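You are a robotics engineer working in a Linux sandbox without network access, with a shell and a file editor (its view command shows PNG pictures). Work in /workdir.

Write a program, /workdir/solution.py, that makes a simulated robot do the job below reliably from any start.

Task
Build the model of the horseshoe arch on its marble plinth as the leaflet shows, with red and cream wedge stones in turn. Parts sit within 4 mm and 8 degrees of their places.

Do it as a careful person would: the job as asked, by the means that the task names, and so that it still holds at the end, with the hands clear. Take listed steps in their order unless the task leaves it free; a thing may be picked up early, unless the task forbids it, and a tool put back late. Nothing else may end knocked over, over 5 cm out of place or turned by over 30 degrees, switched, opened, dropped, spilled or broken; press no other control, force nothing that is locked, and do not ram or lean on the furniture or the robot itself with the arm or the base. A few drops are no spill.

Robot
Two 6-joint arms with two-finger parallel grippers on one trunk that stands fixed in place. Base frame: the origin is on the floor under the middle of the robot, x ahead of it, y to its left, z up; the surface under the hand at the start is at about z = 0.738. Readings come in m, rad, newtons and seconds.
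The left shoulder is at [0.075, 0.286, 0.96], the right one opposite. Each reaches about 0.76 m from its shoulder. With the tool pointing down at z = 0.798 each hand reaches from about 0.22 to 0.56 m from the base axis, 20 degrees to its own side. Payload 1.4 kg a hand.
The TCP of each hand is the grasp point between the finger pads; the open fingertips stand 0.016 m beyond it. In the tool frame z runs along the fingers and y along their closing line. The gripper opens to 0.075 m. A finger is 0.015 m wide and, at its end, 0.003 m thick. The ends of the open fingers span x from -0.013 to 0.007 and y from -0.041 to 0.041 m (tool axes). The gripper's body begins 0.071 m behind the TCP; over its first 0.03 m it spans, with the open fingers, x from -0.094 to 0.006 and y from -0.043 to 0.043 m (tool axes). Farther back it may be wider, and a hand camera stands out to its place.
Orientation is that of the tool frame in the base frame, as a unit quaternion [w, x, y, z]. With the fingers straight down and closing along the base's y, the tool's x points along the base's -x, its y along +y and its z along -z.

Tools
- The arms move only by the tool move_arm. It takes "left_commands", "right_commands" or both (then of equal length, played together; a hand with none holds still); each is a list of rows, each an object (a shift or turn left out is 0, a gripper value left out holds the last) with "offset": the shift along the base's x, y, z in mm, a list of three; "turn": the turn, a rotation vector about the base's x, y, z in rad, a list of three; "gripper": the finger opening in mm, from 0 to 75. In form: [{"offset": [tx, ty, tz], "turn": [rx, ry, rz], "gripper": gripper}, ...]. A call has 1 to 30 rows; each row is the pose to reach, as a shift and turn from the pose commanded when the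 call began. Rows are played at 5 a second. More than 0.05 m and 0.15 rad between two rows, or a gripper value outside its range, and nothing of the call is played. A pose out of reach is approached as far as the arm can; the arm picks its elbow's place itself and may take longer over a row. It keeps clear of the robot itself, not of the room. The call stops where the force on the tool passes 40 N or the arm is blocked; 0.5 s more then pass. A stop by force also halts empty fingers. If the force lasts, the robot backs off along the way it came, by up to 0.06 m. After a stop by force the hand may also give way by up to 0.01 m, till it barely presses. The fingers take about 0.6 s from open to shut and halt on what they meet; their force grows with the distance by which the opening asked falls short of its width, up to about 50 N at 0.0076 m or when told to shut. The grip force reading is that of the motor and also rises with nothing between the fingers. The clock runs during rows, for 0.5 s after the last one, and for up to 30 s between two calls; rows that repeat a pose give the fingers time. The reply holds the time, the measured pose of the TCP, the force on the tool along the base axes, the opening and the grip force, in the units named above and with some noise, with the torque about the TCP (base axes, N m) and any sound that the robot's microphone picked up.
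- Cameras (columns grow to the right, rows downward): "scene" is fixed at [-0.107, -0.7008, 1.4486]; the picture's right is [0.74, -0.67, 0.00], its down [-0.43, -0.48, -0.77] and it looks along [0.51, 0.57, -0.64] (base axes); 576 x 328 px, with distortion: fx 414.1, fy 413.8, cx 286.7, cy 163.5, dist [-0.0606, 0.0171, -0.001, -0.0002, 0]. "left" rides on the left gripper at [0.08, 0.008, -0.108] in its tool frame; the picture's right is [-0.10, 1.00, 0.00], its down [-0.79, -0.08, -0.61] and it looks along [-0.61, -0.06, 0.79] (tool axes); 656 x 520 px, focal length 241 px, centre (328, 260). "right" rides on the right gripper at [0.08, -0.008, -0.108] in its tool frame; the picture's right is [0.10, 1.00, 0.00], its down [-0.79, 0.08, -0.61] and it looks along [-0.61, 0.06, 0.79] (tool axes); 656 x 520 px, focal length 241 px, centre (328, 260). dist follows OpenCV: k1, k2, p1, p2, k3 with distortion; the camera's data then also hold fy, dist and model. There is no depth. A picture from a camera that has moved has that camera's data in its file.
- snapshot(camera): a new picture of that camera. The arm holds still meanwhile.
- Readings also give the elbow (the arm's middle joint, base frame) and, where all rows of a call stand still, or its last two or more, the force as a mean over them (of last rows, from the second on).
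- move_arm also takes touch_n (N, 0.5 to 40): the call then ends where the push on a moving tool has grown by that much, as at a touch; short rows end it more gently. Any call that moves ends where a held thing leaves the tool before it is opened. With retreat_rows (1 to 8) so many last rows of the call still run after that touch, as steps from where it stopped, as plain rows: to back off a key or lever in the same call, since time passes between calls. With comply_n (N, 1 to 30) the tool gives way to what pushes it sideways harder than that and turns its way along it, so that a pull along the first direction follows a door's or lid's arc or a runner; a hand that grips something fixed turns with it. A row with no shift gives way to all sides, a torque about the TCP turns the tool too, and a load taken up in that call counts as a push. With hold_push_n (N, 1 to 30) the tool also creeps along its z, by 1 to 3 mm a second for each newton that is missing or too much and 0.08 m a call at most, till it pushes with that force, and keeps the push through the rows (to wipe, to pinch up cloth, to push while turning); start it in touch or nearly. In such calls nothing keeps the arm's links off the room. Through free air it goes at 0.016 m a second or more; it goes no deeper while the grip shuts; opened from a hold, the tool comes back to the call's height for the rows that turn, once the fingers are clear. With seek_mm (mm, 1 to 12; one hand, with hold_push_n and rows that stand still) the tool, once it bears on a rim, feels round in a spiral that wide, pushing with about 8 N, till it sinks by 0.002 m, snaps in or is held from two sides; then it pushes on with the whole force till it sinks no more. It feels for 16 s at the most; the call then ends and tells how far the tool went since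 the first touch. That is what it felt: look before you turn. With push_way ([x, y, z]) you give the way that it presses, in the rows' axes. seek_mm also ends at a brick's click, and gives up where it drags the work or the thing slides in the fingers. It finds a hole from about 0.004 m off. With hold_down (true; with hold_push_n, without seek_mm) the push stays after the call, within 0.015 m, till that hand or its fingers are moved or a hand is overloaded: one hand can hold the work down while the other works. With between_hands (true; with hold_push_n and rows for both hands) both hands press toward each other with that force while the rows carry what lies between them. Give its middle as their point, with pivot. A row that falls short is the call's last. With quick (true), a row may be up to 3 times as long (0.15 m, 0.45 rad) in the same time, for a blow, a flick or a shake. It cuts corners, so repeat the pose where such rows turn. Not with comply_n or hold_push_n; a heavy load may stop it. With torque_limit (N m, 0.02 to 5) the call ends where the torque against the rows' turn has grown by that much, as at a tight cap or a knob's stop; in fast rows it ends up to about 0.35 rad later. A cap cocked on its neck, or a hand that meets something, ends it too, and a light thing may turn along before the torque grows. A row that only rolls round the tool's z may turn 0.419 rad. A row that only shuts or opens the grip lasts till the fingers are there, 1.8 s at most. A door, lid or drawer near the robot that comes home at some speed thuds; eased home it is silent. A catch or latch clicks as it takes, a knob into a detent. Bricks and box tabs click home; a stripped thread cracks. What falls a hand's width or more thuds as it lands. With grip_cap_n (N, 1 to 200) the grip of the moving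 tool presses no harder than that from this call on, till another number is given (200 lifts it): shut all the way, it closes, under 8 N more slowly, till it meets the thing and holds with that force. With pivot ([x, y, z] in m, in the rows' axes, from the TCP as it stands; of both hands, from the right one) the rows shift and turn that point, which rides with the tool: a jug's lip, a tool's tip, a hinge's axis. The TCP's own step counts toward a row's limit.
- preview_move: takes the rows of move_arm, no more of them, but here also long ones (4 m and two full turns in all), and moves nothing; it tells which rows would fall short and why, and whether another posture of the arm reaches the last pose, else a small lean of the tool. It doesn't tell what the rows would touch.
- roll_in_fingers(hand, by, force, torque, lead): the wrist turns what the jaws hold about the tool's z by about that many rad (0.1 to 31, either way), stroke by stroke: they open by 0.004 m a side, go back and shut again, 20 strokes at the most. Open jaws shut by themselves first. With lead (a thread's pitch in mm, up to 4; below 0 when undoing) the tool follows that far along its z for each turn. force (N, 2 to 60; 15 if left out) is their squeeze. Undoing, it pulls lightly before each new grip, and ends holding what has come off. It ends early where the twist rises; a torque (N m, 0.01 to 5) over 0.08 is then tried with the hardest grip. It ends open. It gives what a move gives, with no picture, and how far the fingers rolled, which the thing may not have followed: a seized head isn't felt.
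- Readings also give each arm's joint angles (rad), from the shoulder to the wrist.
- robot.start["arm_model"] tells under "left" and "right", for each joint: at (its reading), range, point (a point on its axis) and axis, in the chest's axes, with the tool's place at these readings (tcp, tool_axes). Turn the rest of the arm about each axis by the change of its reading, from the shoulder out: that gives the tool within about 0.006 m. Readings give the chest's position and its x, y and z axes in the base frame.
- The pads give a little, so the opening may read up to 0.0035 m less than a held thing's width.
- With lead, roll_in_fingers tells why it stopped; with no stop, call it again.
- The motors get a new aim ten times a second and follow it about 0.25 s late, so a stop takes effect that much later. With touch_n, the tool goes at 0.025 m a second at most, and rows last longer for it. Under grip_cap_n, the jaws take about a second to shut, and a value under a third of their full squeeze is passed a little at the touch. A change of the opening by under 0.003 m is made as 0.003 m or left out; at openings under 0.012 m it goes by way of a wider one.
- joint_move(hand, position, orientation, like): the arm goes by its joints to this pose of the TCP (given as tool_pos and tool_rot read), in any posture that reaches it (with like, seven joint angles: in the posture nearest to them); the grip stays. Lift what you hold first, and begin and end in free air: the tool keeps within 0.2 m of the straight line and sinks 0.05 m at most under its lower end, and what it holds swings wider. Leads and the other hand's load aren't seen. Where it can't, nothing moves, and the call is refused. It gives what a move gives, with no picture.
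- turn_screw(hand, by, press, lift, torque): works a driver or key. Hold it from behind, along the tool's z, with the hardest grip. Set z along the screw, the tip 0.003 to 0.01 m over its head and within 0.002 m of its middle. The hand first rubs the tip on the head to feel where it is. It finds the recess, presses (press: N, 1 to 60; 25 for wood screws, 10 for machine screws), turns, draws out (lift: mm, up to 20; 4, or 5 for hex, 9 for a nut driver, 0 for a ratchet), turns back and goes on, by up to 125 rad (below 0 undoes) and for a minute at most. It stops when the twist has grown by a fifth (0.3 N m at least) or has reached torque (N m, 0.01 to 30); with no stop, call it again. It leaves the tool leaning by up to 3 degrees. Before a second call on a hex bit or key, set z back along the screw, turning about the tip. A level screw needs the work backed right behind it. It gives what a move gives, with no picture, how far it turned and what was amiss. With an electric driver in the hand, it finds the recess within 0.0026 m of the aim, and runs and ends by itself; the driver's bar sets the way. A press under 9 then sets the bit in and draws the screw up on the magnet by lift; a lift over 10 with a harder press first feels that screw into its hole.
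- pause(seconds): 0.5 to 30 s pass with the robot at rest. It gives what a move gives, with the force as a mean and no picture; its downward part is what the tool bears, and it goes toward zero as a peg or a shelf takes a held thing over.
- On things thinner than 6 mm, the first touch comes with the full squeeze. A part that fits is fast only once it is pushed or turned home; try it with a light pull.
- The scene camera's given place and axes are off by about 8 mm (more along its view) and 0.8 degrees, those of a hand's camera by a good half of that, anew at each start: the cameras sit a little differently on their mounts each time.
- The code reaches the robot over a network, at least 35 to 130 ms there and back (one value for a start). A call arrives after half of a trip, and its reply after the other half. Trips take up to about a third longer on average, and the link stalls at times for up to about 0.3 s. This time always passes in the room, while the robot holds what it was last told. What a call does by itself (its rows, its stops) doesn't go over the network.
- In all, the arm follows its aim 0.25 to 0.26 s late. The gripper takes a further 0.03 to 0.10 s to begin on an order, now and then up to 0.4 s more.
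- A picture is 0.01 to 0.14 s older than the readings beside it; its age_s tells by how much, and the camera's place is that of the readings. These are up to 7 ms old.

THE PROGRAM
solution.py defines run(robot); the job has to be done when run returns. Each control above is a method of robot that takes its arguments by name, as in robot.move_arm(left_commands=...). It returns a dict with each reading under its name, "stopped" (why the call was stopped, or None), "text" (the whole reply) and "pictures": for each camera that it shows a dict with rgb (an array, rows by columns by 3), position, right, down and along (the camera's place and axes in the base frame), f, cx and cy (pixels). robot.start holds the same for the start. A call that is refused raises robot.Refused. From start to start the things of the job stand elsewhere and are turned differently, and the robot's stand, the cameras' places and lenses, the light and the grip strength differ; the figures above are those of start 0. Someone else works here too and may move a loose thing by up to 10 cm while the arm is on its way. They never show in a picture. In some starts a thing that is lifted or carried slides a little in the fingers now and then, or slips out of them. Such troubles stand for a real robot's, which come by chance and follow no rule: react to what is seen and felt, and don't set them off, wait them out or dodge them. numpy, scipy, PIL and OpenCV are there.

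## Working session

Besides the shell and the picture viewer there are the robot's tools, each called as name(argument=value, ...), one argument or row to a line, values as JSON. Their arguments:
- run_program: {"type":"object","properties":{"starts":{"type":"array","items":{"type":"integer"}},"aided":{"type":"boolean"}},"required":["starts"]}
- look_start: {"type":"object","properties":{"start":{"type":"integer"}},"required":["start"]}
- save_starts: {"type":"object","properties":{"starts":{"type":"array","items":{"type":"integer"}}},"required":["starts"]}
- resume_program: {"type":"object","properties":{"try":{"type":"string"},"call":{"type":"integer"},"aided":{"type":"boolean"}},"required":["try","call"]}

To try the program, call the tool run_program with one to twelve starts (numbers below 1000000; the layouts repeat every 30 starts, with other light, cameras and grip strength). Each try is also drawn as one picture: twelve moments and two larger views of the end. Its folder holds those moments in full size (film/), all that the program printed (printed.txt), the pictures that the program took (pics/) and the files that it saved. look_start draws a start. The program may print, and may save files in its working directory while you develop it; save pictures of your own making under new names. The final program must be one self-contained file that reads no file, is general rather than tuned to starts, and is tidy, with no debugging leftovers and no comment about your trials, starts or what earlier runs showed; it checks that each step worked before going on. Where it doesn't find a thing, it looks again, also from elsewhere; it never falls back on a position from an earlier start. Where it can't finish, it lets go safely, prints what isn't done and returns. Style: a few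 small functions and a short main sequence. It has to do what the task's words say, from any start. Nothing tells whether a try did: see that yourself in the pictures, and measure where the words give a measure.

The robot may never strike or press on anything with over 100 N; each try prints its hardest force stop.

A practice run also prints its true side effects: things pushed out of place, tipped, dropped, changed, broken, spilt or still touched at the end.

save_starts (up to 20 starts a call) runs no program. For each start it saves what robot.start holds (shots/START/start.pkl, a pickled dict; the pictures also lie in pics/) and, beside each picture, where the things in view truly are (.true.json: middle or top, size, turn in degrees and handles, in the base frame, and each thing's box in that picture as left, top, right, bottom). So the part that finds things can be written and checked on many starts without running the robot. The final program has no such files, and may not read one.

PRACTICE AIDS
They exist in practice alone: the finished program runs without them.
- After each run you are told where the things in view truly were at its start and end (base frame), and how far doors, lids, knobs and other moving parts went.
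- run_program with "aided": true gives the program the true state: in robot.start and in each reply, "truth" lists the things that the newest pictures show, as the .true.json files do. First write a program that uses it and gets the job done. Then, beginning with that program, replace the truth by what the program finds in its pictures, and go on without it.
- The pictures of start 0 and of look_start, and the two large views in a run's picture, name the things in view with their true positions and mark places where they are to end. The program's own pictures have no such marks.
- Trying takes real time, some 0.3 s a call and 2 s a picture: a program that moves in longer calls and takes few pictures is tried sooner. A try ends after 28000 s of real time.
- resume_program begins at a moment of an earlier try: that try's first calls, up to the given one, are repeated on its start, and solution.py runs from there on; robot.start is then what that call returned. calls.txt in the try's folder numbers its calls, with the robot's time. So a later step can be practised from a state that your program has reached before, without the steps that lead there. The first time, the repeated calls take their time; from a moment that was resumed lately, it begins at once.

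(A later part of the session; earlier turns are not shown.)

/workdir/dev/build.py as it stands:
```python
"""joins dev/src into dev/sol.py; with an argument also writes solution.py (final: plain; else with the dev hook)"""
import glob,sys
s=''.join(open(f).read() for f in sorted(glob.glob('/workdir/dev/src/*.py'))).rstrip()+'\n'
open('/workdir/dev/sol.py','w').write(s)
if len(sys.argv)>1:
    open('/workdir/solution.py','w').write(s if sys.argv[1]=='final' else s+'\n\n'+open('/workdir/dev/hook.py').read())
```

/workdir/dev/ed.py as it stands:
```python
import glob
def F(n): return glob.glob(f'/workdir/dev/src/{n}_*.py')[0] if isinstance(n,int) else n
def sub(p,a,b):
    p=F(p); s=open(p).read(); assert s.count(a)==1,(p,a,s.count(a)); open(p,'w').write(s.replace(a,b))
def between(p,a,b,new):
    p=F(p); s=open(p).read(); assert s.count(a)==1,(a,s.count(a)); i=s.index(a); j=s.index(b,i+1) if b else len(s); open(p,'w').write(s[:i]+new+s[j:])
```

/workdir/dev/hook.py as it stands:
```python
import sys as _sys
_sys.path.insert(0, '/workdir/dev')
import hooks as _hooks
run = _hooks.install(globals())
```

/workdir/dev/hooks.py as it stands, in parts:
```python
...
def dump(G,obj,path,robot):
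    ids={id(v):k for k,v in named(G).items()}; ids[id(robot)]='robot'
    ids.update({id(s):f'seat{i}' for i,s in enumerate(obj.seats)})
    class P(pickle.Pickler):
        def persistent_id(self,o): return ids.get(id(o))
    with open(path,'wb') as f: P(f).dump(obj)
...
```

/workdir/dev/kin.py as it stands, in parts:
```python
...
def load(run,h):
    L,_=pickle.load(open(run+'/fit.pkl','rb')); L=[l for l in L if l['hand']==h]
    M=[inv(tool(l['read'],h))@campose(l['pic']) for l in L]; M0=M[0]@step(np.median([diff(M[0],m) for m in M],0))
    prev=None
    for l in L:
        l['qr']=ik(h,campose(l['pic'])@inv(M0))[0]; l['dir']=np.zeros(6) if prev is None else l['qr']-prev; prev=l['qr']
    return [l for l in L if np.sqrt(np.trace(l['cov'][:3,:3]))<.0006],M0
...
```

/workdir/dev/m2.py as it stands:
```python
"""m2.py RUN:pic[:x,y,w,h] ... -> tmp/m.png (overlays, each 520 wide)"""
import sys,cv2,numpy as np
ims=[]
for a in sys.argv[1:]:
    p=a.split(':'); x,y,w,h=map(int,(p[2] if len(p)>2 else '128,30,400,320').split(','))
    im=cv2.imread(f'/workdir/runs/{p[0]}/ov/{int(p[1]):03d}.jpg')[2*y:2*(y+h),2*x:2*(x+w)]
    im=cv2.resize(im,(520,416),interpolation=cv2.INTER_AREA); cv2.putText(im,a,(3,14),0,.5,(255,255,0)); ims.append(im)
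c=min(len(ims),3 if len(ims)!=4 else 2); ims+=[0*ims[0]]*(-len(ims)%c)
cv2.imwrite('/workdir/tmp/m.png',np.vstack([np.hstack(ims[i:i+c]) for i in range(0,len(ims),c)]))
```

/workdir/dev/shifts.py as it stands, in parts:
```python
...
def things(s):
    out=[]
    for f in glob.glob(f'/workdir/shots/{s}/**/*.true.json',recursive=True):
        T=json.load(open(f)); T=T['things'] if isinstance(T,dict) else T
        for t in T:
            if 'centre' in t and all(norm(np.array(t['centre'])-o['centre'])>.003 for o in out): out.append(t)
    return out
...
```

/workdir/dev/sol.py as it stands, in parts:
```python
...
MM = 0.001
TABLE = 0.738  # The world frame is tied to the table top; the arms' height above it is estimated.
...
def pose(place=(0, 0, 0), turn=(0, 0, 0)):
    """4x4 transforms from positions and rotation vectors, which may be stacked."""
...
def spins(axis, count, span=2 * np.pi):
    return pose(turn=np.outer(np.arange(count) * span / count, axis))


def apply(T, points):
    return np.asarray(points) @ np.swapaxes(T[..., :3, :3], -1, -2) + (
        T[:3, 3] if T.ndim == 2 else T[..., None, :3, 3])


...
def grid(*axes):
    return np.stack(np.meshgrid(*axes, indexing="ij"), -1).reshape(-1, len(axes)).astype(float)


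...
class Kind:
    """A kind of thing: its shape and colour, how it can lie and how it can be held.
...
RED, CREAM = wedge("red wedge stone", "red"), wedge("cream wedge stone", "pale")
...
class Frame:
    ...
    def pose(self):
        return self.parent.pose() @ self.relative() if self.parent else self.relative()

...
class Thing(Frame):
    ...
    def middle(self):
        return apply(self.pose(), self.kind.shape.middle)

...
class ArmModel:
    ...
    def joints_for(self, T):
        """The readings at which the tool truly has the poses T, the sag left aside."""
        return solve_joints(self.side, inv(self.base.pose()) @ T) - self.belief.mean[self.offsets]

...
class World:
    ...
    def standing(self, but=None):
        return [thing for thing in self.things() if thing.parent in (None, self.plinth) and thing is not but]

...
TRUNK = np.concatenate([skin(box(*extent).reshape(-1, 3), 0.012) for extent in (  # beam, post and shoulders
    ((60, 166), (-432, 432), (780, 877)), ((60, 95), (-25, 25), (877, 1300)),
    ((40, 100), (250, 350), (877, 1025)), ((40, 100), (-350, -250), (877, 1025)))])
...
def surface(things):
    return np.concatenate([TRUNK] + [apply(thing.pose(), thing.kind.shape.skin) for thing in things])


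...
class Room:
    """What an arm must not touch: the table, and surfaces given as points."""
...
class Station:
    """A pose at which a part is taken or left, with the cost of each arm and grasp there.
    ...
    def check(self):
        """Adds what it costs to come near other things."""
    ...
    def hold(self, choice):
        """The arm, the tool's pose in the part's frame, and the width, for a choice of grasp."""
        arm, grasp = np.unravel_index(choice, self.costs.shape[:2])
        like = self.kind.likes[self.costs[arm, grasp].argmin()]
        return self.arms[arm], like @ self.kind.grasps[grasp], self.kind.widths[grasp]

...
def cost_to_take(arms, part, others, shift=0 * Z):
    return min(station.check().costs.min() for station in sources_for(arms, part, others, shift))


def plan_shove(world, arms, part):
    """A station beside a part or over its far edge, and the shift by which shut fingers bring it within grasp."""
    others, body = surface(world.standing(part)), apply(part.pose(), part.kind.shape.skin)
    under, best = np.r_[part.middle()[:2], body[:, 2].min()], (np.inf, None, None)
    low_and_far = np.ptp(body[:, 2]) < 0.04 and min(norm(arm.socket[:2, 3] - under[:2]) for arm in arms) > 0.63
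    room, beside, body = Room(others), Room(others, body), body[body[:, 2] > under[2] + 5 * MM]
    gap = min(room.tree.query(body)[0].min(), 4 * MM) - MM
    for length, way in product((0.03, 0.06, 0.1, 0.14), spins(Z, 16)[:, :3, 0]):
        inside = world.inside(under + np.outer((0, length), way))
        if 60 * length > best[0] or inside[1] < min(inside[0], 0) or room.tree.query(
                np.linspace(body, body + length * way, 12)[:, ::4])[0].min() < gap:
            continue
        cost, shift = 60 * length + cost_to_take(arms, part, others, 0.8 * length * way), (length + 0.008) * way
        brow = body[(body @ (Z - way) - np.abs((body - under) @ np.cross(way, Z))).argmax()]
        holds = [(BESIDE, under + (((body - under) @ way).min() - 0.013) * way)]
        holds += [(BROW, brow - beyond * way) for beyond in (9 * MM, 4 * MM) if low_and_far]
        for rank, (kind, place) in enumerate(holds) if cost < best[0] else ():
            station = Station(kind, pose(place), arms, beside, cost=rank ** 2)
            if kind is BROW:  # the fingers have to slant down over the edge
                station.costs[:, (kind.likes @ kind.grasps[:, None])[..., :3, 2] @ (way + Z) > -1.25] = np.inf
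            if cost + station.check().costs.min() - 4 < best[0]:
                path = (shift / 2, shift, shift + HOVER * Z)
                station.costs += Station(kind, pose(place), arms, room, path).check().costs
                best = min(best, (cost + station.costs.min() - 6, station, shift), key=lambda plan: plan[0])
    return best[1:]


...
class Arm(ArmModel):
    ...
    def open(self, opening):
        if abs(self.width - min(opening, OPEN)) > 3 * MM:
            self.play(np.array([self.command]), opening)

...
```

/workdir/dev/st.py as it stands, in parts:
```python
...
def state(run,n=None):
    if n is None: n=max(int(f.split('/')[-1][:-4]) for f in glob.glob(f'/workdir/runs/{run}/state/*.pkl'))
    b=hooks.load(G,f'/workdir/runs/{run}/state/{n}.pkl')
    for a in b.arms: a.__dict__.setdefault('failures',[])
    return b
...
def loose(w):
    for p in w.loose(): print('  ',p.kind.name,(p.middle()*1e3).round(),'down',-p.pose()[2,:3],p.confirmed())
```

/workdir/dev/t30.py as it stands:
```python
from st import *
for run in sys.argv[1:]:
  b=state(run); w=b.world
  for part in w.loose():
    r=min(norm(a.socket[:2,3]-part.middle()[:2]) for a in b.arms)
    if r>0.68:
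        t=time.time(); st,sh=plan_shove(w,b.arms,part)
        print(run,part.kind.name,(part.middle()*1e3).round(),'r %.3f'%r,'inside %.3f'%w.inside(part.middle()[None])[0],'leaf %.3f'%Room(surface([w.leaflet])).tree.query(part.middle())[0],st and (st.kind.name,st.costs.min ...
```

```bash
cd /workdir; python - <<'E'
import json,glob,numpy as np,pickle,collections
rows=[]
for d in glob.glob('shots/*'):
    n=int(d.split('/')[1]); T={}
    for f in glob.glob(d+'/pics/*.true.json'):
        for t in json.load(open(f))['things']: T[tuple(t['centre'])]=t
    pl=[t for t in T.values() if 'plinth' in t['name']]
    if not pl: print('no plinth',n); continue
    for t in T.values():
        if any(k in t['name'] for k in('column','wedge','tymp','springer','stone')):
            c=np.array(t['centre']); r=min(np.hypot(c[0]-0.055,c[1]-s*0.286) for s in(1,-1))
            rows.append((round(r,3),n,n%30,t['name'],t['centre'],pl[0]['centre'][0]))
rows.sort(reverse=True)
for r in rows[:40]: print(*r)
E
cd dev; export OMP_NUM_THREADS=1; python - <<'E'
from st import *
for run in ('057_start317','057_start322','057_start314'):
    b=state(run); print(run,[ (a.socket[:3,3]*1e3) for a in b.arms], b.world.plinth.middle()*1e3, b.world.leaflet.middle()*1e3)
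    for p in b.world.loose():
        r=min(norm(a.socket[:2,3]-p.middle()[:2]) for a in b.arms)
        if r>0.62: print('  ',p.kind.name,p.middle()*1e3,'%.3f'%r,-p.pose()[2,:3],p.pose()[:3,2],cost_to_take(b.arms,p,surface(b.world.standing(p))))
E
```

```text
no plinth 1039
no plinth 1009
no plinth 1073
no plinth 1040
no plinth 1046
no plinth 1078
no plinth 1030
no plinth 1076
no plinth 1050
no plinth 1019
no plinth 1024
no plinth 1070
no plinth 1068
no plinth 1029
no plinth 1057
no plinth 1061
no plinth 1022
no plinth 1063
no plinth 1064
no plinth 1020
no plinth 1048
no plinth 1000
no plinth 1016
no plinth 1028
no plinth 1059
no plinth 1006
no plinth 1005
no plinth 1002
no plinth 1056
no plinth 1008
no plinth 1012
no plinth 1058
no plinth 1032
no plinth 1071
no plinth 1069
no plinth 1037
no plinth 1033
no plinth 1074
no plinth 1031
no plinth 1065
no plinth 1047
no plinth 1027
no plinth 1021
no plinth 1034
no plinth 1062
no plinth 1077
no plinth 1052
no plinth 1015
no plinth 1025
no plinth 1004
no plinth 1003
no plinth 1001
no plinth 1054
no plinth 1055
no plinth 1013
no plinth 1053
no plinth 1049
no plinth 1072
no plinth 1035
no plinth 1018
no plinth 1041
no plinth 1010
no plinth 1044
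no plinth 1011
no plinth 1051
no plinth 1067
no plinth 1023
no plinth 1038
no plinth 1007
no plinth 1043
no plinth 1045
no plinth 1075
no plinth 1026
no plinth 1060
no plinth 1042
no plinth 1079
no plinth 1017
no plinth 1066
no plinth 1036
no plinth 1014
0.861 28 28 column capital [0.911, -0.382, 0.761] 0.633
0.831 28 28 column foot [0.886, 0.283, 0.757] 0.633
0.775 28 28 column shaft [0.78, 0.012, 0.784] 0.633
0.745 28 28 column foot [0.762, -0.052, 0.757] 0.633
0.739 65 5 column capital [0.793, -0.328, 0.762] 0.584
0.725 28 28 springer block [0.78, -0.286, 0.767] 0.633
0.723 21 21 springer block [0.735, -0.039, 0.768] 0.519
0.721 65 5 column foot [0.765, -0.161, 0.758] 0.584
0.712 88 28 column capital [0.761, -0.378, 0.753] 0.483
0.712 58 28 column capital [0.761, -0.378, 0.752] 0.483
0.711 74 14 springer block [0.76, 0.379, 0.762] 0.499
0.701 70 10 column foot [0.754, 0.336, 0.752] 0.537
0.701 40 10 column foot [0.754, 0.336, 0.747] 0.537
0.701 10 10 column foot [0.754, 0.336, 0.753] 0.537
0.7 66 6 springer block [0.75, 0.371, 0.754] 0.479
0.7 36 6 springer block [0.75, 0.371, 0.753] 0.479
0.7 6 6 springer block [0.75, 0.371, 0.76] 0.479
0.698 74 14 tympanum panel [0.75, 0.219, 0.788] 0.499
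0.696 21 21 column capital [0.655, -0.639, 0.762] 0.519
0.688 89 29 springer block [0.741, -0.235, 0.754] 0.483
0.688 59 29 springer block [0.741, -0.235, 0.758] 0.483
0.688 29 29 springer block [0.741, -0.235, 0.751] 0.483
0.682 78 18 springer block [0.736, 0.256, 0.751] 0.459
0.682 48 18 springer block [0.736, 0.256, 0.756] 0.459
0.682 18 18 springer block [0.736, 0.256, 0.753] 0.459
0.681 88 28 column foot [0.736, 0.287, 0.749] 0.483
0.681 58 28 column foot [0.736, 0.287, 0.748] 0.483
0.676 65 5 column foot [0.685, -0.041, 0.758] 0.584
0.672 19 19 springer block [0.71, -0.138, 0.758] 0.47
0.671 49 19 springer block [0.71, -0.139, 0.751] 0.47
0.67 79 19 tympanum panel [0.686, 0.51, 0.791] 0.47
0.67 49 19 tympanum panel [0.686, 0.51, 0.777] 0.47
0.67 19 19 tympanum panel [0.686, 0.51, 0.784] 0.47
0.667 74 14 red wedge stone [0.7, 0.116, 0.757] 0.499
0.666 25 25 springer block [0.684, -0.067, 0.767] 0.588
0.663 28 28 column capital [0.709, 0.177, 0.761] 0.633
0.658 81 21 springer block [0.713, 0.264, 0.753] 0.496
0.658 62 2 column capital [0.703, 0.401, 0.748] 0.524
0.658 51 21 springer block [0.713, 0.264, 0.758] 0.496
0.658 32 2 column capital [0.703, 0.401, 0.749] 0.524
057_start317 [array([ 60., 300., 960.]), array([  60., -300.,  960.])] [476.7  37.4 818. ] [858.3  -8.6 873.5]
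   column shaft [743.1 380.3 773. ] 0.688 [-0. -0. -1.] [0. 0. 1.] 2.1463037
   red wedge stone [ 726.7 -155.2  750.7] 0.682 [ 1.  -0.  -0.2] [-0.  -1.   0.2] inf
   column foot [ 798.6 -286.7  746. ] 0.739 [-0. -0. -1.] [0. 0. 1.] inf
   springer block [723.5 459.1 756. ] 0.682 [-0. -0. -1.] [0. 0. 1.] 7.1433578
057_start322 [array([ 60., 300., 960.]), array([  60., -300.,  960.])] [484.5  -9.1 818. ] [876.1 -15.6 873.5]
   red wedge stone [679.1 263.4 750.7] 0.620 [ 1.  -0.  -0.2] [-0.5  0.8  0.2] 3.3721423
   column foot [749.2  -7.7 746. ] 0.749 [-0. -0. -1.] [0. 0. 1.] inf
   column shaft [ 809.1 -270.7  773. ] 0.750 [-0. -0. -1.] [0. 0. 1.] inf
   red wedge stone [ 683.6 -286.1  750.7] 0.624 [ 1.  -0.  -0.2] [ 0.6 -0.8  0.2] 4.245535
   springer block [ 745.4 -383.3  756. ] 0.690 [-0. -0. -1.] [0. 0. 1.] 4.153266
   column capital [756.9 426.3 750. ] 0.708 [-0. -0. -1.] [0. 0. 1.] 4.369913
057_start314 [array([ 60., 300., 960.]), array([  60., -300.,  960.])] [468.5  18.  818. ] [774.  -71.4 873.1]
   red wedge stone [705.3 119.6 750.7] 0.670 [ 1.  -0.  -0.2] [0.6 0.8 0.2] 4.4705224
```

```bash
cd /workdir/dev; export OMP_NUM_THREADS=1; cp -r src ../tmp/src_057; python - <<'E'
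from ed import *
sub(50,"for beyond in (9 * MM, 4 * MM) if low_and_far]","for beyond in (9 * MM, 4 * MM, -14 * MM, -24 * MM) if low_and_far]")
E
python build.py x; python t30.py 057_start317 057_start322; for r in 317 322; do grep -E "== advance|shove|pull_rod|set_aside" ../runs/057_start$r/log.txt | cut -c1-100; ls ../runs/057_start$r/state; done; cat shifts.py | head -20; python shifts.py 2>&1 | tail -30
```

```text
057_start317 column shaft [743. 380. 773.] r 0.688 inside -0.001 leaf 0.185 ('floor beside a part', np.float32(14.839163), array([ -0., -38.,   0.])) 2s
057_start317 red wedge stone [ 727. -155.  751.] r 0.682 inside 0.060 leaf 0.041 ('far top edge of a part', np.float32(5.8416348), array([-104.7, -104.7,    0. ])) 9s
057_start317 column foot [ 799. -287.  746.] r 0.739 inside -0.000 leaf 0.072 ('far top edge of a part', np.float32(15.808865), array([-108.,    0.,    0.])) 2s
057_start317 springer block [724. 459. 756.] r 0.682 inside -0.000 leaf 0.264 ('far top edge of a part', np.float32(5.3803096), array([-35.1, -14.5,   0. ])) 4s
057_start322 column foot [749.  -8. 746.] r 0.749 inside 0.049 leaf 0.052 ('far top edge of a part', np.float32(15.365566), array([-99.8,  41.3,   0. ])) 5s
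057_start322 column shaft [ 809. -271.  773.] r 0.750 inside -0.001 leaf 0.047 None 1s
057_start322 springer block [ 745. -383.  756.] r 0.690 inside -0.001 leaf 0.168 ('far top edge of a part', np.float32(5.512591), array([-26.9,  26.9,   0. ])) 3s
057_start322 column capital [757. 426. 750.] r 0.708 inside 0.002 leaf 0.235 ('far top edge of a part', np.float32(6.267976), array([-35.1, -14.5,   0. ])) 3s
   0     0    1  == advance
  25    47   17   set_aside cream[485.  85.] 
  40    84   26   set_aside red[465. -16.] 
  55   118   33   pull_rod -0.072 [-38.   4.   0.] 
  72   152   35   pull_rod 0.072 [-38.   2.   0.] 
  92   194   37   pull_rod 0.072 [-38.   6.   0.] 
 110   233   40   pull_rod -0.072 [-37.   8.   0.] 
 129   277   43   pull_rod 0.072 [-34.  -1.   0.] 
 148   320   46   pull_rod -0.072 [-24.   4.   0.] 
 166   362   51   shove foot[ 799. -287.] 
 176   390   56  == advance
 195   426   61  == advance
 195   426   61   shove foot[ 799. -287.] 
0.pkl
176.pkl
195.pkl
   0     0    1  == advance
  50   103   25   set_aside cream[487. -14.] 
  65   139   35   set_aside red[502. -98.] 
  80   170   38   set_aside red[482.  94.] 
  96   209   47   pull_rod -0.072 [-38.  -2.   0.] 
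 113   244   49   pull_rod 0.072 [-38.  -4.   0.] 
 130   283   51   pull_rod 0.072 [-38.  -2.   0.] 
 148   315   53   pull_rod -0.072 [-38.   1.   0.] 
 166   355   55   pull_rod 0.072 [-38.  -3.   0.] 
 186   403   61   pull_rod -0.072 [-38.   2.   0.] 
 205   446   65   pull_rod 0.072 [-19.  -7.   0.] 
 221   483   67   pull_rod -0.072 [-14.  -2.   0.] 
 237   521   70   shove capital[781. 418.] 
 249   552   76    !! SETBACK the column capital had to be shoved
 249   552   76  PRINT Setback: the column capital had to be shoved
 249   552   76  == advance
 253   561   81   shove foot[754. 125.] 
 266   593   86    !! SETBACK the column foot had to be shoved
 266   593   86  PRINT Setback: the column foot had to be shoved
 266   593   86  == advance
 271   609   91   shove foot[750.  -8.] 
 274   623   98  == advance
 274   623   99   shove foot[750.  -8.] 
 285   660  108  == advance
 316   717  115  == advance
 316   717  115   shove foot[749.  -8.] 
0.pkl
249.pkl
266.pkl
274.pkl
285.pkl
316.pkl
import json,glob,numpy as np,os
from numpy.linalg import norm
def things(s):
    out=[]
    for f in glob.glob(f'/workdir/shots/{s}/**/*.true.json',recursive=True):
        T=json.load(open(f)); T=T['things'] if isinstance(T,dict) else T
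        for t in T:
            if 'centre' in t and all(norm(np.array(t['centre'])-o['centre'])>.003 for o in out): out.append(t)
    return out
if __name__=='__main__':
  for s in sorted(int(x) for x in os.listdir('/workdir/shots')):
    T=things(s); p=[t for t in T if 'marble' in t['name']]
    if not p: print(s,'no plinth'); continue
    p=p[0]; yaw=(p['yaw']%180)-90
    d=sorted([(min(norm(np.array(t['centre'][:2])-(.06,y)) for y in(.3,-.3)),t['name'][:10]) for t in T if 'marble' not in t['name'] and 'leaf' not in t['name']])[::-1]
    if abs(yaw)>12 or d[0][0]>.68: print(s,len(T),np.round(p['centre'][:2],3),'yaw',yaw,*[f'{n}{x:.3f}' for x,n in d[:3]])
1050 no plinth
1051 no plinth
1052 no plinth
1053 no plinth
1054 no plinth
1055 no plinth
1056 no plinth
1057 no plinth
1058 no plinth
1059 no plinth
1060 no plinth
1061 no plinth
1062 no plinth
1063 no plinth
1064 no plinth
1065 no plinth
1066 no plinth
1067 no plinth
1068 no plinth
1069 no plinth
1070 no plinth
1071 no plinth
1072 no plinth
1073 no plinth
1074 no plinth
1075 no plinth
1076 no plinth
1077 no plinth
1078 no plinth
1079 no plinth
```

```bash
cd /workdir/dev; python - <<'E'
import json
c=json.load(open('cfg0.json')); c.update(states=[['057_start317',195],['057_start322',316]],more=1,span=150); json.dump(c,open('cfg.json','w'))
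E
ls /workdir/STOP 2>/dev/null
```

```text
(no output)
```

resume_program(
  try="057_start317",
  call=195,
)

```text
start 317: the program ran to its end; ended at 605 s after 76 calls; force stops 0; side effects: none; picture: runs/058_start317/film.png
truly, at the start (base frame, m): marble plinth middle [0.583, 0.015, 0.829], turned 83.0 degrees; column foot middle [0.679, 0.044, 0.757], turned 171.0 degrees; column shaft middle [0.744, 0.372, 0.784], turned -96.0 degrees; column capital middle [0.636, 0.28, 0.762], turned 6.0 degrees; springer block middle [0.726, 0.451, 0.767], turned -11.0 degrees; column foot middle [0.793, -0.294, 0.757], turned 124.0 degrees; column shaft middle [0.631, -0.16, 0.784], turned -5.0 degrees; column capital middle [0.438, -0.372, 0.762], turned -148.0 degrees; springer block middle [0.546, -0.435, 0.767], turned -23.0 degrees; tympanum panel middle [0.534, 0.465, 0.794], turned -165.0 degrees; red wedge stone middle [0.526, 0.276, 0.762], turned -85.0 degrees; cream wedge stone middle [0.569, -0.191, 0.762], turned -108.0 degrees; red wedge stone middle [0.653, 0.206, 0.762], turned -122.0 degrees; cream wedge stone middle [0.481, -0.289, 0.762], turned -103.0 degrees; red wedge stone middle [0.463, -0.021, 0.762], turned -64.0 degrees; cream wedge stone middle [0.523, 0.2, 0.762], turned -122.0 degrees
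truly, at the end (base frame, m): marble plinth middle [0.475, 0.033, 0.829], turned 83.0 degrees; column foot middle [0.483, 0.104, 0.779], turned -164.0 degrees; column shaft middle [0.744, 0.372, 0.784], turned -96.0 degrees; column capital middle [0.636, 0.28, 0.762], turned 6.0 degrees; springer block middle [0.726, 0.451, 0.767], turned -11.0 degrees; column foot middle [0.71, -0.298, 0.757], turned 134.0 degrees; column shaft middle [0.631, -0.16, 0.784], turned -5.0 degrees; column capital middle [0.438, -0.372, 0.762], turned -148.0 degrees; springer block middle [0.546, -0.435, 0.767], turned -23.0 degrees; tympanum panel middle [0.534, 0.465, 0.794], turned -165.0 degrees; red wedge stone middle [0.526, 0.276, 0.762], turned -85.0 degrees; cream wedge stone middle [0.569, -0.191, 0.762], turned -108.0 degrees; red wedge stone middle [0.653, 0.206, 0.762], turned -122.0 degrees; cream wedge stone middle [0.481, -0.289, 0.762], turned -103.0 degrees; red wedge stone middle [0.648, 0.38, 0.762], turned -1.0 degrees; cream wedge stone middle [0.523, 0.2, 0.762], turned -122.0 degrees
5 setbacks; calls 271 pics 18 cpu 39 MB 424 real 426; stopped by dev
```

```bash
cd /workdir/dev; cut -c1-170 ../runs/058_start317/log.txt | head -60; cat rp.py
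```

```text
 195   426    1  == advance
 195   426    1  inspect [] 
 195   426    1    arch
 195   426    1  plan_transfer [left right] [foot[ 799. -287.]] [seat0] 
 195   426    1   -> [[] []]
 195   426    1  free foot[ 799. -287.] 
 195   426    1   make_room foot[ 799. -287.] 
 195   426    1    blockers [left right] foot[ 799. -287.] 
 195   426    1     -> []
 195   426    1    -> False
 195   426    1   shove foot[ 799. -287.] 
 198   440    5    pic1 r off [ 3.3 -7.2  1.6] [  5.   1. -13.] w0.0 n18 foo 0.85/1.0  
 200   445    5    pic2 r off [ 0.3 -1.   0.8] [-1.  1.  1.] w0.0 n18 foo 0.74/0.7  
 210   464    5    forget foot[ 686. -288.] 
 210   464    5    !! SETBACK the column foot had to be shoved
 210   464    5  PRINT Setback: the column foot had to be shoved
 210   464    5  == advance
 210   464    5  look_at [ 686. -288.  763.] 
 212   469    7   pic3 r off [-6.3  6.3 -2.4] [-3.  6. 11.] w0.0 n18 mar 0.85/0.1 spr 0.83/0.8 cre 0.80/1.0  
 212   469    7  look_at [ 798. -287.  746.] 
 214   472    7   pic4 r off [ 0.5 -1.3 -2.9] [ 2. 10. -1.] w0.0 n18 cre 0.91/0.3 sha 0.83/1.0  
 214   472    7  inspect [] 
 214   472    7    arch
 214   472    7  plan_transfer [left right] [foot[ 798. -287.]] [seat0] 
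 214   472    8   -> [[] []]
 214   472    8  free foot[ 798. -287.] 
 214   472    8   make_room foot[ 798. -287.] 
 214   472    8    blockers [left right] foot[ 798. -287.] 
 214   472    8     -> []
 214   472    8    -> False
 214   472    8   shove foot[ 798. -287.] 
 216   479   14    pic5 r off [ 4.9  1.2 -0.9] [2. 5. 4.] w0.0 n18 foo 0.85/1.0  
 218   487   14    pic6 r off [ 0.3 -2.7  0.1] [ 1.  1. -2.] w0.0 n18 foo 0.75/0.8  
 220   490   14    pic7 r off [-1.  -1.  -2.6] [1. 6. 1.] w0.0 n18 foo 0.75/0.7  
 230   509   14    forget foot[ 693. -289.] 
 230   509   14    !! SETBACK the column foot had to be shoved
 230   509   14  PRINT Setback: the column foot had to be shoved
 230   509   14  == advance
 230   509   14  look_at [ 693. -289.  763.] 
 232   513   16   pic8 r off [-4.7  1.4 -2.3] [ 9.  9. -4.] w0.0 n18 cre 0.88/1.0 sha 0.85/1.0  
 232   513   16  look_at [ 796. -287.  746.] 
 234   517   17   pic9 r off [ 0.9  3.2 -3.1] [-1. 11.  2.] w0.0 n18 cre 0.91/0.4 sha 0.82/1.0  
 234   517   17  inspect [] 
 234   517   17    arch
 234   517   17  plan_transfer [left right] [foot[ 796. -287.]] [seat0] 
 234   517   17   -> [[] []]
 234   517   17  free foot[ 796. -287.] 
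 234   517   17   make_room foot[ 796. -287.] 
 234   517   17    blockers [left right] foot[ 796. -287.] 
 234   517   17     -> []
 234   517   17    -> False
 234   517   17   shove foot[ 796. -287.] 
 236   524   23    pic10 r off [-0.8 -1.6  2. ] [ 2.  5. -8.] w0.0 n18 foo 0.86/1.0  
 236   524   23    !! SETBACK the column foot is not where it was
 236   524   23  PRINT Setback: the column foot is not where it was
 236   524   23  == advance
 236   524   23  plan_transfer [left right] [foot[ 792. -279.]] [seat0] 
 236   524   23   -> [[] []]
 236   524   23  free foot[ 792. -279.] 
 236   524   23   make_room foot[ 792. -279.] 
"""rp.py RUN from to: per call: rows, commanded shift, reached shift, force, width"""
from ctl import *
import sys
run,a,b=sys.argv[1],int(sys.argv[2]),int(sys.argv[3])
st,L=replies(run); last=st
np.set_printoptions(precision=0,suppress=True,linewidth=200)
for n,name,kw,r in L:
    if name!='move_arm': continue
    h='left' if 'left_commands' in kw else 'right'; rows=kw[h+'_commands']
    if a<=n<=b:
        I=lambda v:np.rint(v).astype(int)
        print(n,h[0],len(rows),'cmd',I(rows[-1]['offset']),'got',I((np.array(r[h+'_tool_pos'])-last[h+'_tool_pos'])*1e3),'at',I(np.array(r[h+'_tool_pos'])*1e3),'F',I(r[h+'_force']),'w%.1f'%(r[h+'_width']*1e3),(r['stopped'] or '')[:200],[l for l in r['text'].split('\n') if 'sound' in l or 'hear' in l] or '')
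    last=r
```

```bash
cd /workdir/dev; cut -c1-170 ../runs/058_start317/log.txt | tail -n +61 | grep -E "shove|pic|SETB"; python rp.py 058_start317 199 210;  python rp.py 058_start317 239 252; python m2.py 058_start317:2 058_start317:7 058_start317:12
```

```text
 236   524   23   shove foot[ 792. -279.] 
 238   534   28    pic11 r off [2.6 3.2 2.5] [ 1. -6.  2.] w0.0 n18 foo 0.82/1.0  
 240   539   29    pic12 r off [-0.7 -3.  -3.4] [-2.  3. -2.] w0.0 n18 foo 0.85/0.6  
 242   543   29    pic13 r off [-0.  -1.3 -0.4] [-1.  3. -3.] w0.0 n18 foo 0.79/0.6  
 254   564   29    !! SETBACK the column foot had to be shoved
 254   564   29  PRINT Setback: the column foot had to be shoved
 256   569   31   pic14 r off [-3.3  4.7 -3.9] [ 3.  3. 13.] w0.0 n18 spr 0.80/0.8 cre 0.80/1.0  
 258   573   31   pic15 r off [ 1.5 -1.3 -2.6] [6. 9. 1.] w0.0 n18 cre 0.88/1.0 sha 0.83/1.0  
 258   573   31   shove foot[ 753. -291.] 
 260   582   38    pic16 r off [ 5.4 -1.6 -0.5] [-0.  3. -3.] w0.0 n18 foo 0.81/1.0  
 262   589   38    pic17 r off [-1.4 -2.  -2. ] [-3.  8. -2.] w0.0 n18 foo 0.79/0.7  
 264   593   39    pic18 r off [1.3 0.  2.4] [ 3. -1. -1.] w0.0 n18 foo 0.78/0.8  
 271   605   39    !! SETBACK the column foot had to be shoved
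 271   605   39  PRINT Setback: the column foot had to be shoved
199 r 20 cmd [ -5   3 -38] got [ -3   7 -41] at [ 789 -294  767] F [-4 -1  1] w0.0  
201 r 4 cmd [-13  -2 -26] got [-2 -1 -5] at [ 787 -295  762] F [2 0 0] w0.0  
202 r 8 cmd [-12   0   1] got [-13  -2  -3] at [ 774 -297  759] F [-4  1  3] w0.0  
203 r 8 cmd [-14   0   3] got [-23  -1 -16] at [ 751 -298  743] F [ 8  0 -4] w0.0  
204 r 10 cmd [-20   0   4] got [-22   3   0] at [ 729 -295  743] F [ 4  1 -2] w0.0  
205 r 8 cmd [-21   0   4] got [-20   0   2] at [ 708 -295  745] F [ 4  0 -2] w0.0  
206 r 8 cmd [-19   0   4] got [-19  -1   5] at [ 689 -295  750] F [ 5  1 -3] w0.0  
207 r 6 cmd [-15   0   3] got [-14   1   3] at [ 676 -294  753] F [ 3  0 -2] w0.0  
208 r 4 cmd [ 0 -1 10] got [-1 -1  9] at [ 674 -295  762] F [ 3 -1 -3] w0.0  
209 r 2 cmd [ 0  2 -2] got [0 2 1] at [ 674 -293  763] F [2 0 0] w0.0  
210 r 7 cmd [ 0  0 40] got [ 2  0 40] at [ 676 -293  802] F [1 0 0] w0.0  
239 r 20 cmd [ -2  -2 -38] got [ -4  -4 -47] at [ 802 -288  763] F [-6  1  2] w0.0  
241 r 14 cmd [0 2 0] got [1 3 3] at [ 802 -285  767] F [ 1 -1  0] w0.0  
243 r 4 cmd [-12  -2 -29] got [-2 -2 -5] at [ 800 -286  761] F [4 1 1] w0.0  
244 r 10 cmd [-11  -4   1] got [-12  -4  -2] at [ 788 -291  759] F [-4  0  4] w0.0  
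245 r 8 cmd [-13  -4   3] got [-15  -3  -2] at [ 773 -294  758] F [6 1 0] w0.0  
246 r 8 cmd [-13  -4   3] got [-13  -4  -2] at [ 760 -297  756] F [-5  0  4] w0.0  
247 r 6 cmd [-12  -4   1] got [-13  -3   1] at [ 748 -300  757] F [ 4  0 -1] w0.0  
248 r 6 cmd [-12  -4   1] got [-12  -5   0] at [ 736 -305  757] F [ 4  1 -1] w0.0  
249 r 6 cmd [-11  -4   1] got [-15  -3  -5] at [ 721 -309  753] F [ 7  0 -2] w0.0  
250 r 6 cmd [-12  -4   3] got [-12  -6   0] at [ 709 -315  753] F [ 4  1 -1] w0.0  
251 r 6 cmd [-11  -4   2] got [-13  -3  -1] at [ 695 -318  752] F [ 3  1 -2] w0.0  
252 r 4 cmd [ 1  1 15] got [-1 -2 11] at [ 695 -319  763] F [ 4  0 -3] w0.0  
```

View /workdir/tmp/m.png

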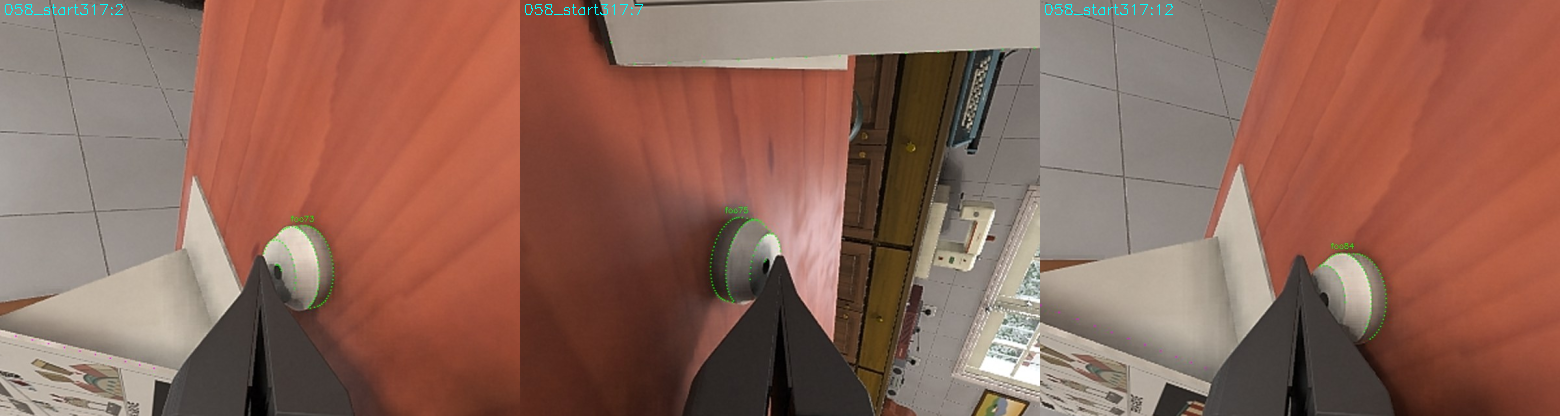

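```bash
cd /workdir/dev; export OMP_NUM_THREADS=1; cat > t31.py <<'E'
from st import *
b=state('057_start317',195); w=b.world; arm=b.arms[1]
room=Room(TRUNK)
# farthest radius of the lowest fingertip corner at z=16+1.5 mm, per roll
for roll in (0.8,0.95,1.1,1.2,1.3,1.45):
  for sg in (1,-1):
    K=Kind("x",RED.shape,likes=spins(Z,48),grips=[((0,0,9),(0,np.cos(roll*sg),np.sin(roll*sg)),0,0)])
    for r in np.arange(0.77,0.72,-0.002):
        s=Station(K,pose((0.06+r,-0.3,TABLE+0.016)),b.arms,room).check()
        if np.isfinite(s.costs.min()):
            a,g,_=s.hold(s.costs.min(2).argmin()); gi=np.unravel_index(s.costs.min(2).argmin(),s.costs.shape[:2])[1]
            c=apply(K.grasps[gi],grid((5.5,-6),(3.5,-3.5),[16])*MM); 
            print('%.2f'%(roll*sg),'r %.3f'%r,'cost %.1f'%s.costs.min(),'corner',c[c[:,2].argmin()]*1e3,'pitch %.0f'%np.degrees(np.arcsin(-g[2,2])),K.grasps[gi][:3,2],np.degrees(a.joints_for(s.pose@g))); break
E
python t31.py
```

```text
0.80 r 0.734 cost 7.9 corner [-0.3  3.2  1.1] pitch 28 [ 0.7  0.5 -0.5] [ -1.   89.6  26.7   7.  100.5  62.2]
-0.80 r 0.736 cost 9.3 corner [ 1.5 -2.8  1.4] pitch 34 [-0.6 -0.6 -0.6] [   3.2   91.3   26.9   11.1   93.5 -114.9]
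0.95 r 0.742 cost 8.9 corner [3.  3.5 2.2] pitch 32 [-0.4  0.7 -0.5] [ -2.3  92.1  25.4   9.8  96.2 112.4]
-0.95 r 0.746 cost 10.0 corner [ 2.3 -3.7  2. ] pitch 30 [-0.5 -0.7 -0.5] [   0.7   93.1   25.4    6.9   82.9 -111.4]
1.10 r 0.752 cost 11.2 corner [-1.1  5.3  2.4] pitch 20 [ 0.7  0.7 -0.3] [ -0.3  95.5  24.2  -4.3 104.8  79. ]
-1.10 r 0.752 cost 11.1 corner [-1.1 -5.3  2.4] pitch 20 [ 0.7 -0.7 -0.3] [ -0.9  95.4  24.2  -4.4  75.5 -74.1]
1.20 r 0.754 cost 9.1 corner [-1.9  5.8  3. ] pitch 17 [ 0.6  0.8 -0.3] [ -0.3  96.2  26.3  -9.8 105.2  84.3]
-1.20 r 0.754 cost 9.1 corner [-1.9 -5.8  3. ] pitch 17 [ 0.6 -0.8 -0.3] [ -0.9  96.2  26.3  -9.9  75.1 -79.4]
```

save_starts(
  starts=[2000,2001,2002,2003,2004,2005,2006,2007,2008,2009,2010,2011,2012,2013,2014,2015,2016,2017,2018,2019],
)

```text
shots/2000: start.pkl, pics/000_scene.true.json, pics/000_right.true.json, pics/000_left.true.json
shots/2001: start.pkl, pics/000_scene.true.json, pics/000_right.true.json, pics/000_left.true.json
shots/2002: start.pkl, pics/000_scene.true.json, pics/000_right.true.json, pics/000_left.true.json
shots/2003: start.pkl, pics/000_scene.true.json, pics/000_right.true.json, pics/000_left.true.json
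shots/2004: start.pkl, pics/000_scene.true.json, pics/000_right.true.json, pics/000_left.true.json
shots/2005: start.pkl, pics/000_scene.true.json, pics/000_right.true.json, pics/000_left.true.json
shots/2006: start.pkl, pics/000_scene.true.json, pics/000_right.true.json, pics/000_left.true.json
shots/2007: start.pkl, pics/000_scene.true.json, pics/000_right.true.json, pics/000_left.true.json
shots/2008: start.pkl, pics/000_scene.true.json, pics/000_right.true.json, pics/000_left.true.json
shots/2009: start.pkl, pics/000_scene.true.json, pics/000_right.true.json, pics/000_left.true.json
shots/2010: start.pkl, pics/000_scene.true.json, pics/000_right.true.json, pics/000_left.true.json
shots/2011: start.pkl, pics/000_scene.true.json, pics/000_right.true.json, pics/000_left.true.json
shots/2012: start.pkl, pics/000_scene.true.json, pics/000_right.true.json, pics/000_left.true.json
shots/2013: start.pkl, pics/000_scene.true.json, pics/000_right.true.json, pics/000_left.true.json
shots/2014: start.pkl, pics/000_scene.true.json, pics/000_right.true.json, pics/000_left.true.json
shots/2015: start.pkl, pics/000_scene.true.json, pics/000_right.true.json, pics/000_left.true.json
shots/2016: start.pkl, pics/000_scene.true.json, pics/000_right.true.json, pics/000_left.true.json
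shots/2017: start.pkl, pics/000_scene.true.json, pics/000_right.true.json, pics/000_left.true.json
shots/2018: start.pkl, pics/000_scene.true.json, pics/000_right.true.json, pics/000_left.true.json
shots/2019: start.pkl, pics/000_scene.true.json, pics/000_right.true.json, pics/000_left.true.json
```

```bash
cd /workdir; ls shots/1003 shots/2003 shots/2003/pics; df -h /workdir | tail -1
```

```text
shots/1003:
pics

shots/2003:
pics
start.pkl

shots/2003/pics:
000_left.json
000_left.png
000_left.true.json
000_right.json
000_right.png
000_right.true.json
000_scene.json
000_scene.png
000_scene.true.json
/dev/vda        252G   11G   71G  13% /
```

save_starts(
  starts=[2020,2021,2022,2023,2024,2025,2026,2027,2028,2029,2030,2031,2032,2033,2034,2035,2036,2037,2038,2039],
)

```text
shots/2020: start.pkl, pics/000_scene.true.json, pics/000_right.true.json, pics/000_left.true.json
shots/2021: start.pkl, pics/000_scene.true.json, pics/000_right.true.json, pics/000_left.true.json
shots/2022: start.pkl, pics/000_scene.true.json, pics/000_right.true.json, pics/000_left.true.json
shots/2023: start.pkl, pics/000_scene.true.json, pics/000_right.true.json, pics/000_left.true.json
shots/2024: start.pkl, pics/000_scene.true.json, pics/000_right.true.json, pics/000_left.true.json
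shots/2025: start.pkl, pics/000_scene.true.json, pics/000_right.true.json, pics/000_left.true.json
shots/2026: start.pkl, pics/000_scene.true.json, pics/000_right.true.json, pics/000_left.true.json
shots/2027: start.pkl, pics/000_scene.true.json, pics/000_right.true.json, pics/000_left.true.json
shots/2028: start.pkl, pics/000_scene.true.json, pics/000_right.true.json, pics/000_left.true.json
shots/2029: start.pkl, pics/000_scene.true.json, pics/000_right.true.json, pics/000_left.true.json
shots/2030: start.pkl, pics/000_scene.true.json, pics/000_right.true.json, pics/000_left.true.json
shots/2031: start.pkl, pics/000_scene.true.json, pics/000_right.true.json, pics/000_left.true.json
shots/2032: start.pkl, pics/000_scene.true.json, pics/000_right.true.json, pics/000_left.true.json
shots/2033: start.pkl, pics/000_scene.true.json, pics/000_right.true.json, pics/000_left.true.json
shots/2034: start.pkl, pics/000_scene.true.json, pics/000_right.true.json, pics/000_left.true.json
shots/2035: start.pkl, pics/000_scene.true.json, pics/000_right.true.json, pics/000_left.true.json
shots/2036: start.pkl, pics/000_scene.true.json, pics/000_right.true.json, pics/000_left.true.json
shots/2037: start.pkl, pics/000_scene.true.json, pics/000_right.true.json, pics/000_left.true.json
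shots/2038: start.pkl, pics/000_scene.true.json, pics/000_right.true.json, pics/000_left.true.json
shots/2039: start.pkl, pics/000_scene.true.json, pics/000_right.true.json, pics/000_left.true.json
```

save_starts(
  starts=[2040,2041,2042,2043,2044,2045,2046,2047,2048,2049,2050,2051,2052,2053,2054,2055,2056,2057,2058,2059],
)

```text
shots/2040: start.pkl, pics/000_scene.true.json, pics/000_right.true.json, pics/000_left.true.json
shots/2041: start.pkl, pics/000_scene.true.json, pics/000_right.true.json, pics/000_left.true.json
shots/2042: start.pkl, pics/000_scene.true.json, pics/000_right.true.json, pics/000_left.true.json
shots/2043: start.pkl, pics/000_scene.true.json, pics/000_right.true.json, pics/000_left.true.json
shots/2044: start.pkl, pics/000_scene.true.json, pics/000_right.true.json, pics/000_left.true.json
shots/2045: start.pkl, pics/000_scene.true.json, pics/000_right.true.json, pics/000_left.true.json
shots/2046: start.pkl, pics/000_scene.true.json, pics/000_right.true.json, pics/000_left.true.json
shots/2047: start.pkl, pics/000_scene.true.json, pics/000_right.true.json, pics/000_left.true.json
shots/2048: start.pkl, pics/000_scene.true.json, pics/000_right.true.json, pics/000_left.true.json
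shots/2049: start.pkl, pics/000_scene.true.json, pics/000_right.true.json, pics/000_left.true.json
shots/2050: start.pkl, pics/000_scene.true.json, pics/000_right.true.json, pics/000_left.true.json
shots/2051: start.pkl, pics/000_scene.true.json, pics/000_right.true.json, pics/000_left.true.json
shots/2052: start.pkl, pics/000_scene.true.json, pics/000_right.true.json, pics/000_left.true.json
shots/2053: start.pkl, pics/000_scene.true.json, pics/000_right.true.json, pics/000_left.true.json
shots/2054: start.pkl, pics/000_scene.true.json, pics/000_right.true.json, pics/000_left.true.json
shots/2055: start.pkl, pics/000_scene.true.json, pics/000_right.true.json, pics/000_left.true.json
shots/2056: start.pkl, pics/000_scene.true.json, pics/000_right.true.json, pics/000_left.true.json
shots/2057: start.pkl, pics/000_scene.true.json, pics/000_right.true.json, pics/000_left.true.json
shots/2058: start.pkl, pics/000_scene.true.json, pics/000_right.true.json, pics/000_left.true.json
shots/2059: start.pkl, pics/000_scene.true.json, pics/000_right.true.json, pics/000_left.true.json
```

save_starts(
  starts=[2060,2061,2062,2063,2064,2065,2066,2067,2068,2069,2070,2071,2072,2073,2074,2075,2076,2077,2078,2079],
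)

```text
shots/2060: start.pkl, pics/000_scene.true.json, pics/000_right.true.json, pics/000_left.true.json
shots/2061: start.pkl, pics/000_scene.true.json, pics/000_right.true.json, pics/000_left.true.json
shots/2062: start.pkl, pics/000_scene.true.json, pics/000_right.true.json, pics/000_left.true.json
shots/2063: start.pkl, pics/000_scene.true.json, pics/000_right.true.json, pics/000_left.true.json
shots/2064: start.pkl, pics/000_scene.true.json, pics/000_right.true.json, pics/000_left.true.json
shots/2065: start.pkl, pics/000_scene.true.json, pics/000_right.true.json, pics/000_left.true.json
shots/2066: start.pkl, pics/000_scene.true.json, pics/000_right.true.json, pics/000_left.true.json
shots/2067: start.pkl, pics/000_scene.true.json, pics/000_right.true.json, pics/000_left.true.json
shots/2068: start.pkl, pics/000_scene.true.json, pics/000_right.true.json, pics/000_left.true.json
shots/2069: start.pkl, pics/000_scene.true.json, pics/000_right.true.json, pics/000_left.true.json
shots/2070: start.pkl, pics/000_scene.true.json, pics/000_right.true.json, pics/000_left.true.json
shots/2071: start.pkl, pics/000_scene.true.json, pics/000_right.true.json, pics/000_left.true.json
shots/2072: start.pkl, pics/000_scene.true.json, pics/000_right.true.json, pics/000_left.true.json
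shots/2073: start.pkl, pics/000_scene.true.json, pics/000_right.true.json, pics/000_left.true.json
shots/2074: start.pkl, pics/000_scene.true.json, pics/000_right.true.json, pics/000_left.true.json
shots/2075: start.pkl, pics/000_scene.true.json, pics/000_right.true.json, pics/000_left.true.json
shots/2076: start.pkl, pics/000_scene.true.json, pics/000_right.true.json, pics/000_left.true.json
shots/2077: start.pkl, pics/000_scene.true.json, pics/000_right.true.json, pics/000_left.true.json
shots/2078: start.pkl, pics/000_scene.true.json, pics/000_right.true.json, pics/000_left.true.json
shots/2079: start.pkl, pics/000_scene.true.json, pics/000_right.true.json, pics/000_left.true.json
```

save_starts(
  starts=[2080,2081,2082,2083,2084,2085,2086,2087,2088,2089,2090,2091,2092,2093,2094,2095,2096,2097,2098,2099],
)

```text
shots/2080: start.pkl, pics/000_scene.true.json, pics/000_right.true.json, pics/000_left.true.json
shots/2081: start.pkl, pics/000_scene.true.json, pics/000_right.true.json, pics/000_left.true.json
shots/2082: start.pkl, pics/000_scene.true.json, pics/000_right.true.json, pics/000_left.true.json
shots/2083: start.pkl, pics/000_scene.true.json, pics/000_right.true.json, pics/000_left.true.json
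shots/2084: start.pkl, pics/000_scene.true.json, pics/000_right.true.json, pics/000_left.true.json
shots/2085: start.pkl, pics/000_scene.true.json, pics/000_right.true.json, pics/000_left.true.json
shots/2086: start.pkl, pics/000_scene.true.json, pics/000_right.true.json, pics/000_left.true.json
shots/2087: start.pkl, pics/000_scene.true.json, pics/000_right.true.json, pics/000_left.true.json
shots/2088: start.pkl, pics/000_scene.true.json, pics/000_right.true.json, pics/000_left.true.json
shots/2089: start.pkl, pics/000_scene.true.json, pics/000_right.true.json, pics/000_left.true.json
shots/2090: start.pkl, pics/000_scene.true.json, pics/000_right.true.json, pics/000_left.true.json
shots/2091: start.pkl, pics/000_scene.true.json, pics/000_right.true.json, pics/000_left.true.json
shots/2092: start.pkl, pics/000_scene.true.json, pics/000_right.true.json, pics/000_left.true.json
shots/2093: start.pkl, pics/000_scene.true.json, pics/000_right.true.json, pics/000_left.true.json
shots/2094: start.pkl, pics/000_scene.true.json, pics/000_right.true.json, pics/000_left.true.json
shots/2095: start.pkl, pics/000_scene.true.json, pics/000_right.true.json, pics/000_left.true.json
shots/2096: start.pkl, pics/000_scene.true.json, pics/000_right.true.json, pics/000_left.true.json
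shots/2097: start.pkl, pics/000_scene.true.json, pics/000_right.true.json, pics/000_left.true.json
shots/2098: start.pkl, pics/000_scene.true.json, pics/000_right.true.json, pics/000_left.true.json
shots/2099: start.pkl, pics/000_scene.true.json, pics/000_right.true.json, pics/000_left.true.json
```

```bash
cd /workdir/dev; cat > far.py <<'E'
from shifts import *
rows=[];n=0
for s in sorted(int(x) for x in os.listdir('/workdir/shots')):
    T=things(s); p=[t for t in T if 'marble' in t['name']]
    if not p: continue
    n+=1
    d=sorted([(min(norm(np.array(t['centre'][:2])-(.06,y)) for y in(.3,-.3)),t['name'][:10],t['centre'][1]) for t in T if 'marble' not in t['name'] and 'leaf' not in t['name']])[::-1]
    if d[0][0]>.712 or p[0]['centre'][0]>.57: rows.append((d[0][0],s,s%30,p[0]['centre'][0],*[f'{n}{x:.3f}/{y:.2f}' for x,n,y in d[:3]]))
print(n)
for r in sorted(rows)[::-1]: print(*r[1:])
E
python far.py
```

```text
190
28 28 0.633 column cap0.855/-0.38 column foo0.826/0.28 column sha0.775/0.01
2056 16 0.455 column sha0.828/-0.17 column foo0.708/-0.21 red wedge 0.669/-0.29
2066 26 0.656 tympanum p0.776/0.39 column sha0.761/0.51 column foo0.714/-0.21
65 5 0.584 column cap0.734/-0.33 column foo0.719/-0.16 column foo0.677/-0.04
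21 21 0.519 springer b0.724/-0.04 column cap0.685/-0.64 red wedge 0.587/-0.08
2023 13 0.616 column cap0.697/-0.20 springer b0.696/0.40 column foo0.690/0.16
2049 9 0.711 column foo0.688/0.41 column cap0.670/0.27 column sha0.665/-0.42
25 25 0.588 springer b0.666/-0.07 red wedge 0.640/0.29 column foo0.638/0.56
2073 3 0.605 column foo0.660/-0.26 column cap0.636/0.55 column cap0.594/-0.17
2043 3 0.605 column foo0.660/-0.26 column cap0.636/0.54 column cap0.594/-0.17
2013 3 0.605 column foo0.660/-0.26 column cap0.636/0.54 column cap0.594/-0.17
2074 4 0.651 springer b0.658/-0.49 column sha0.655/-0.40 springer b0.648/0.44
```

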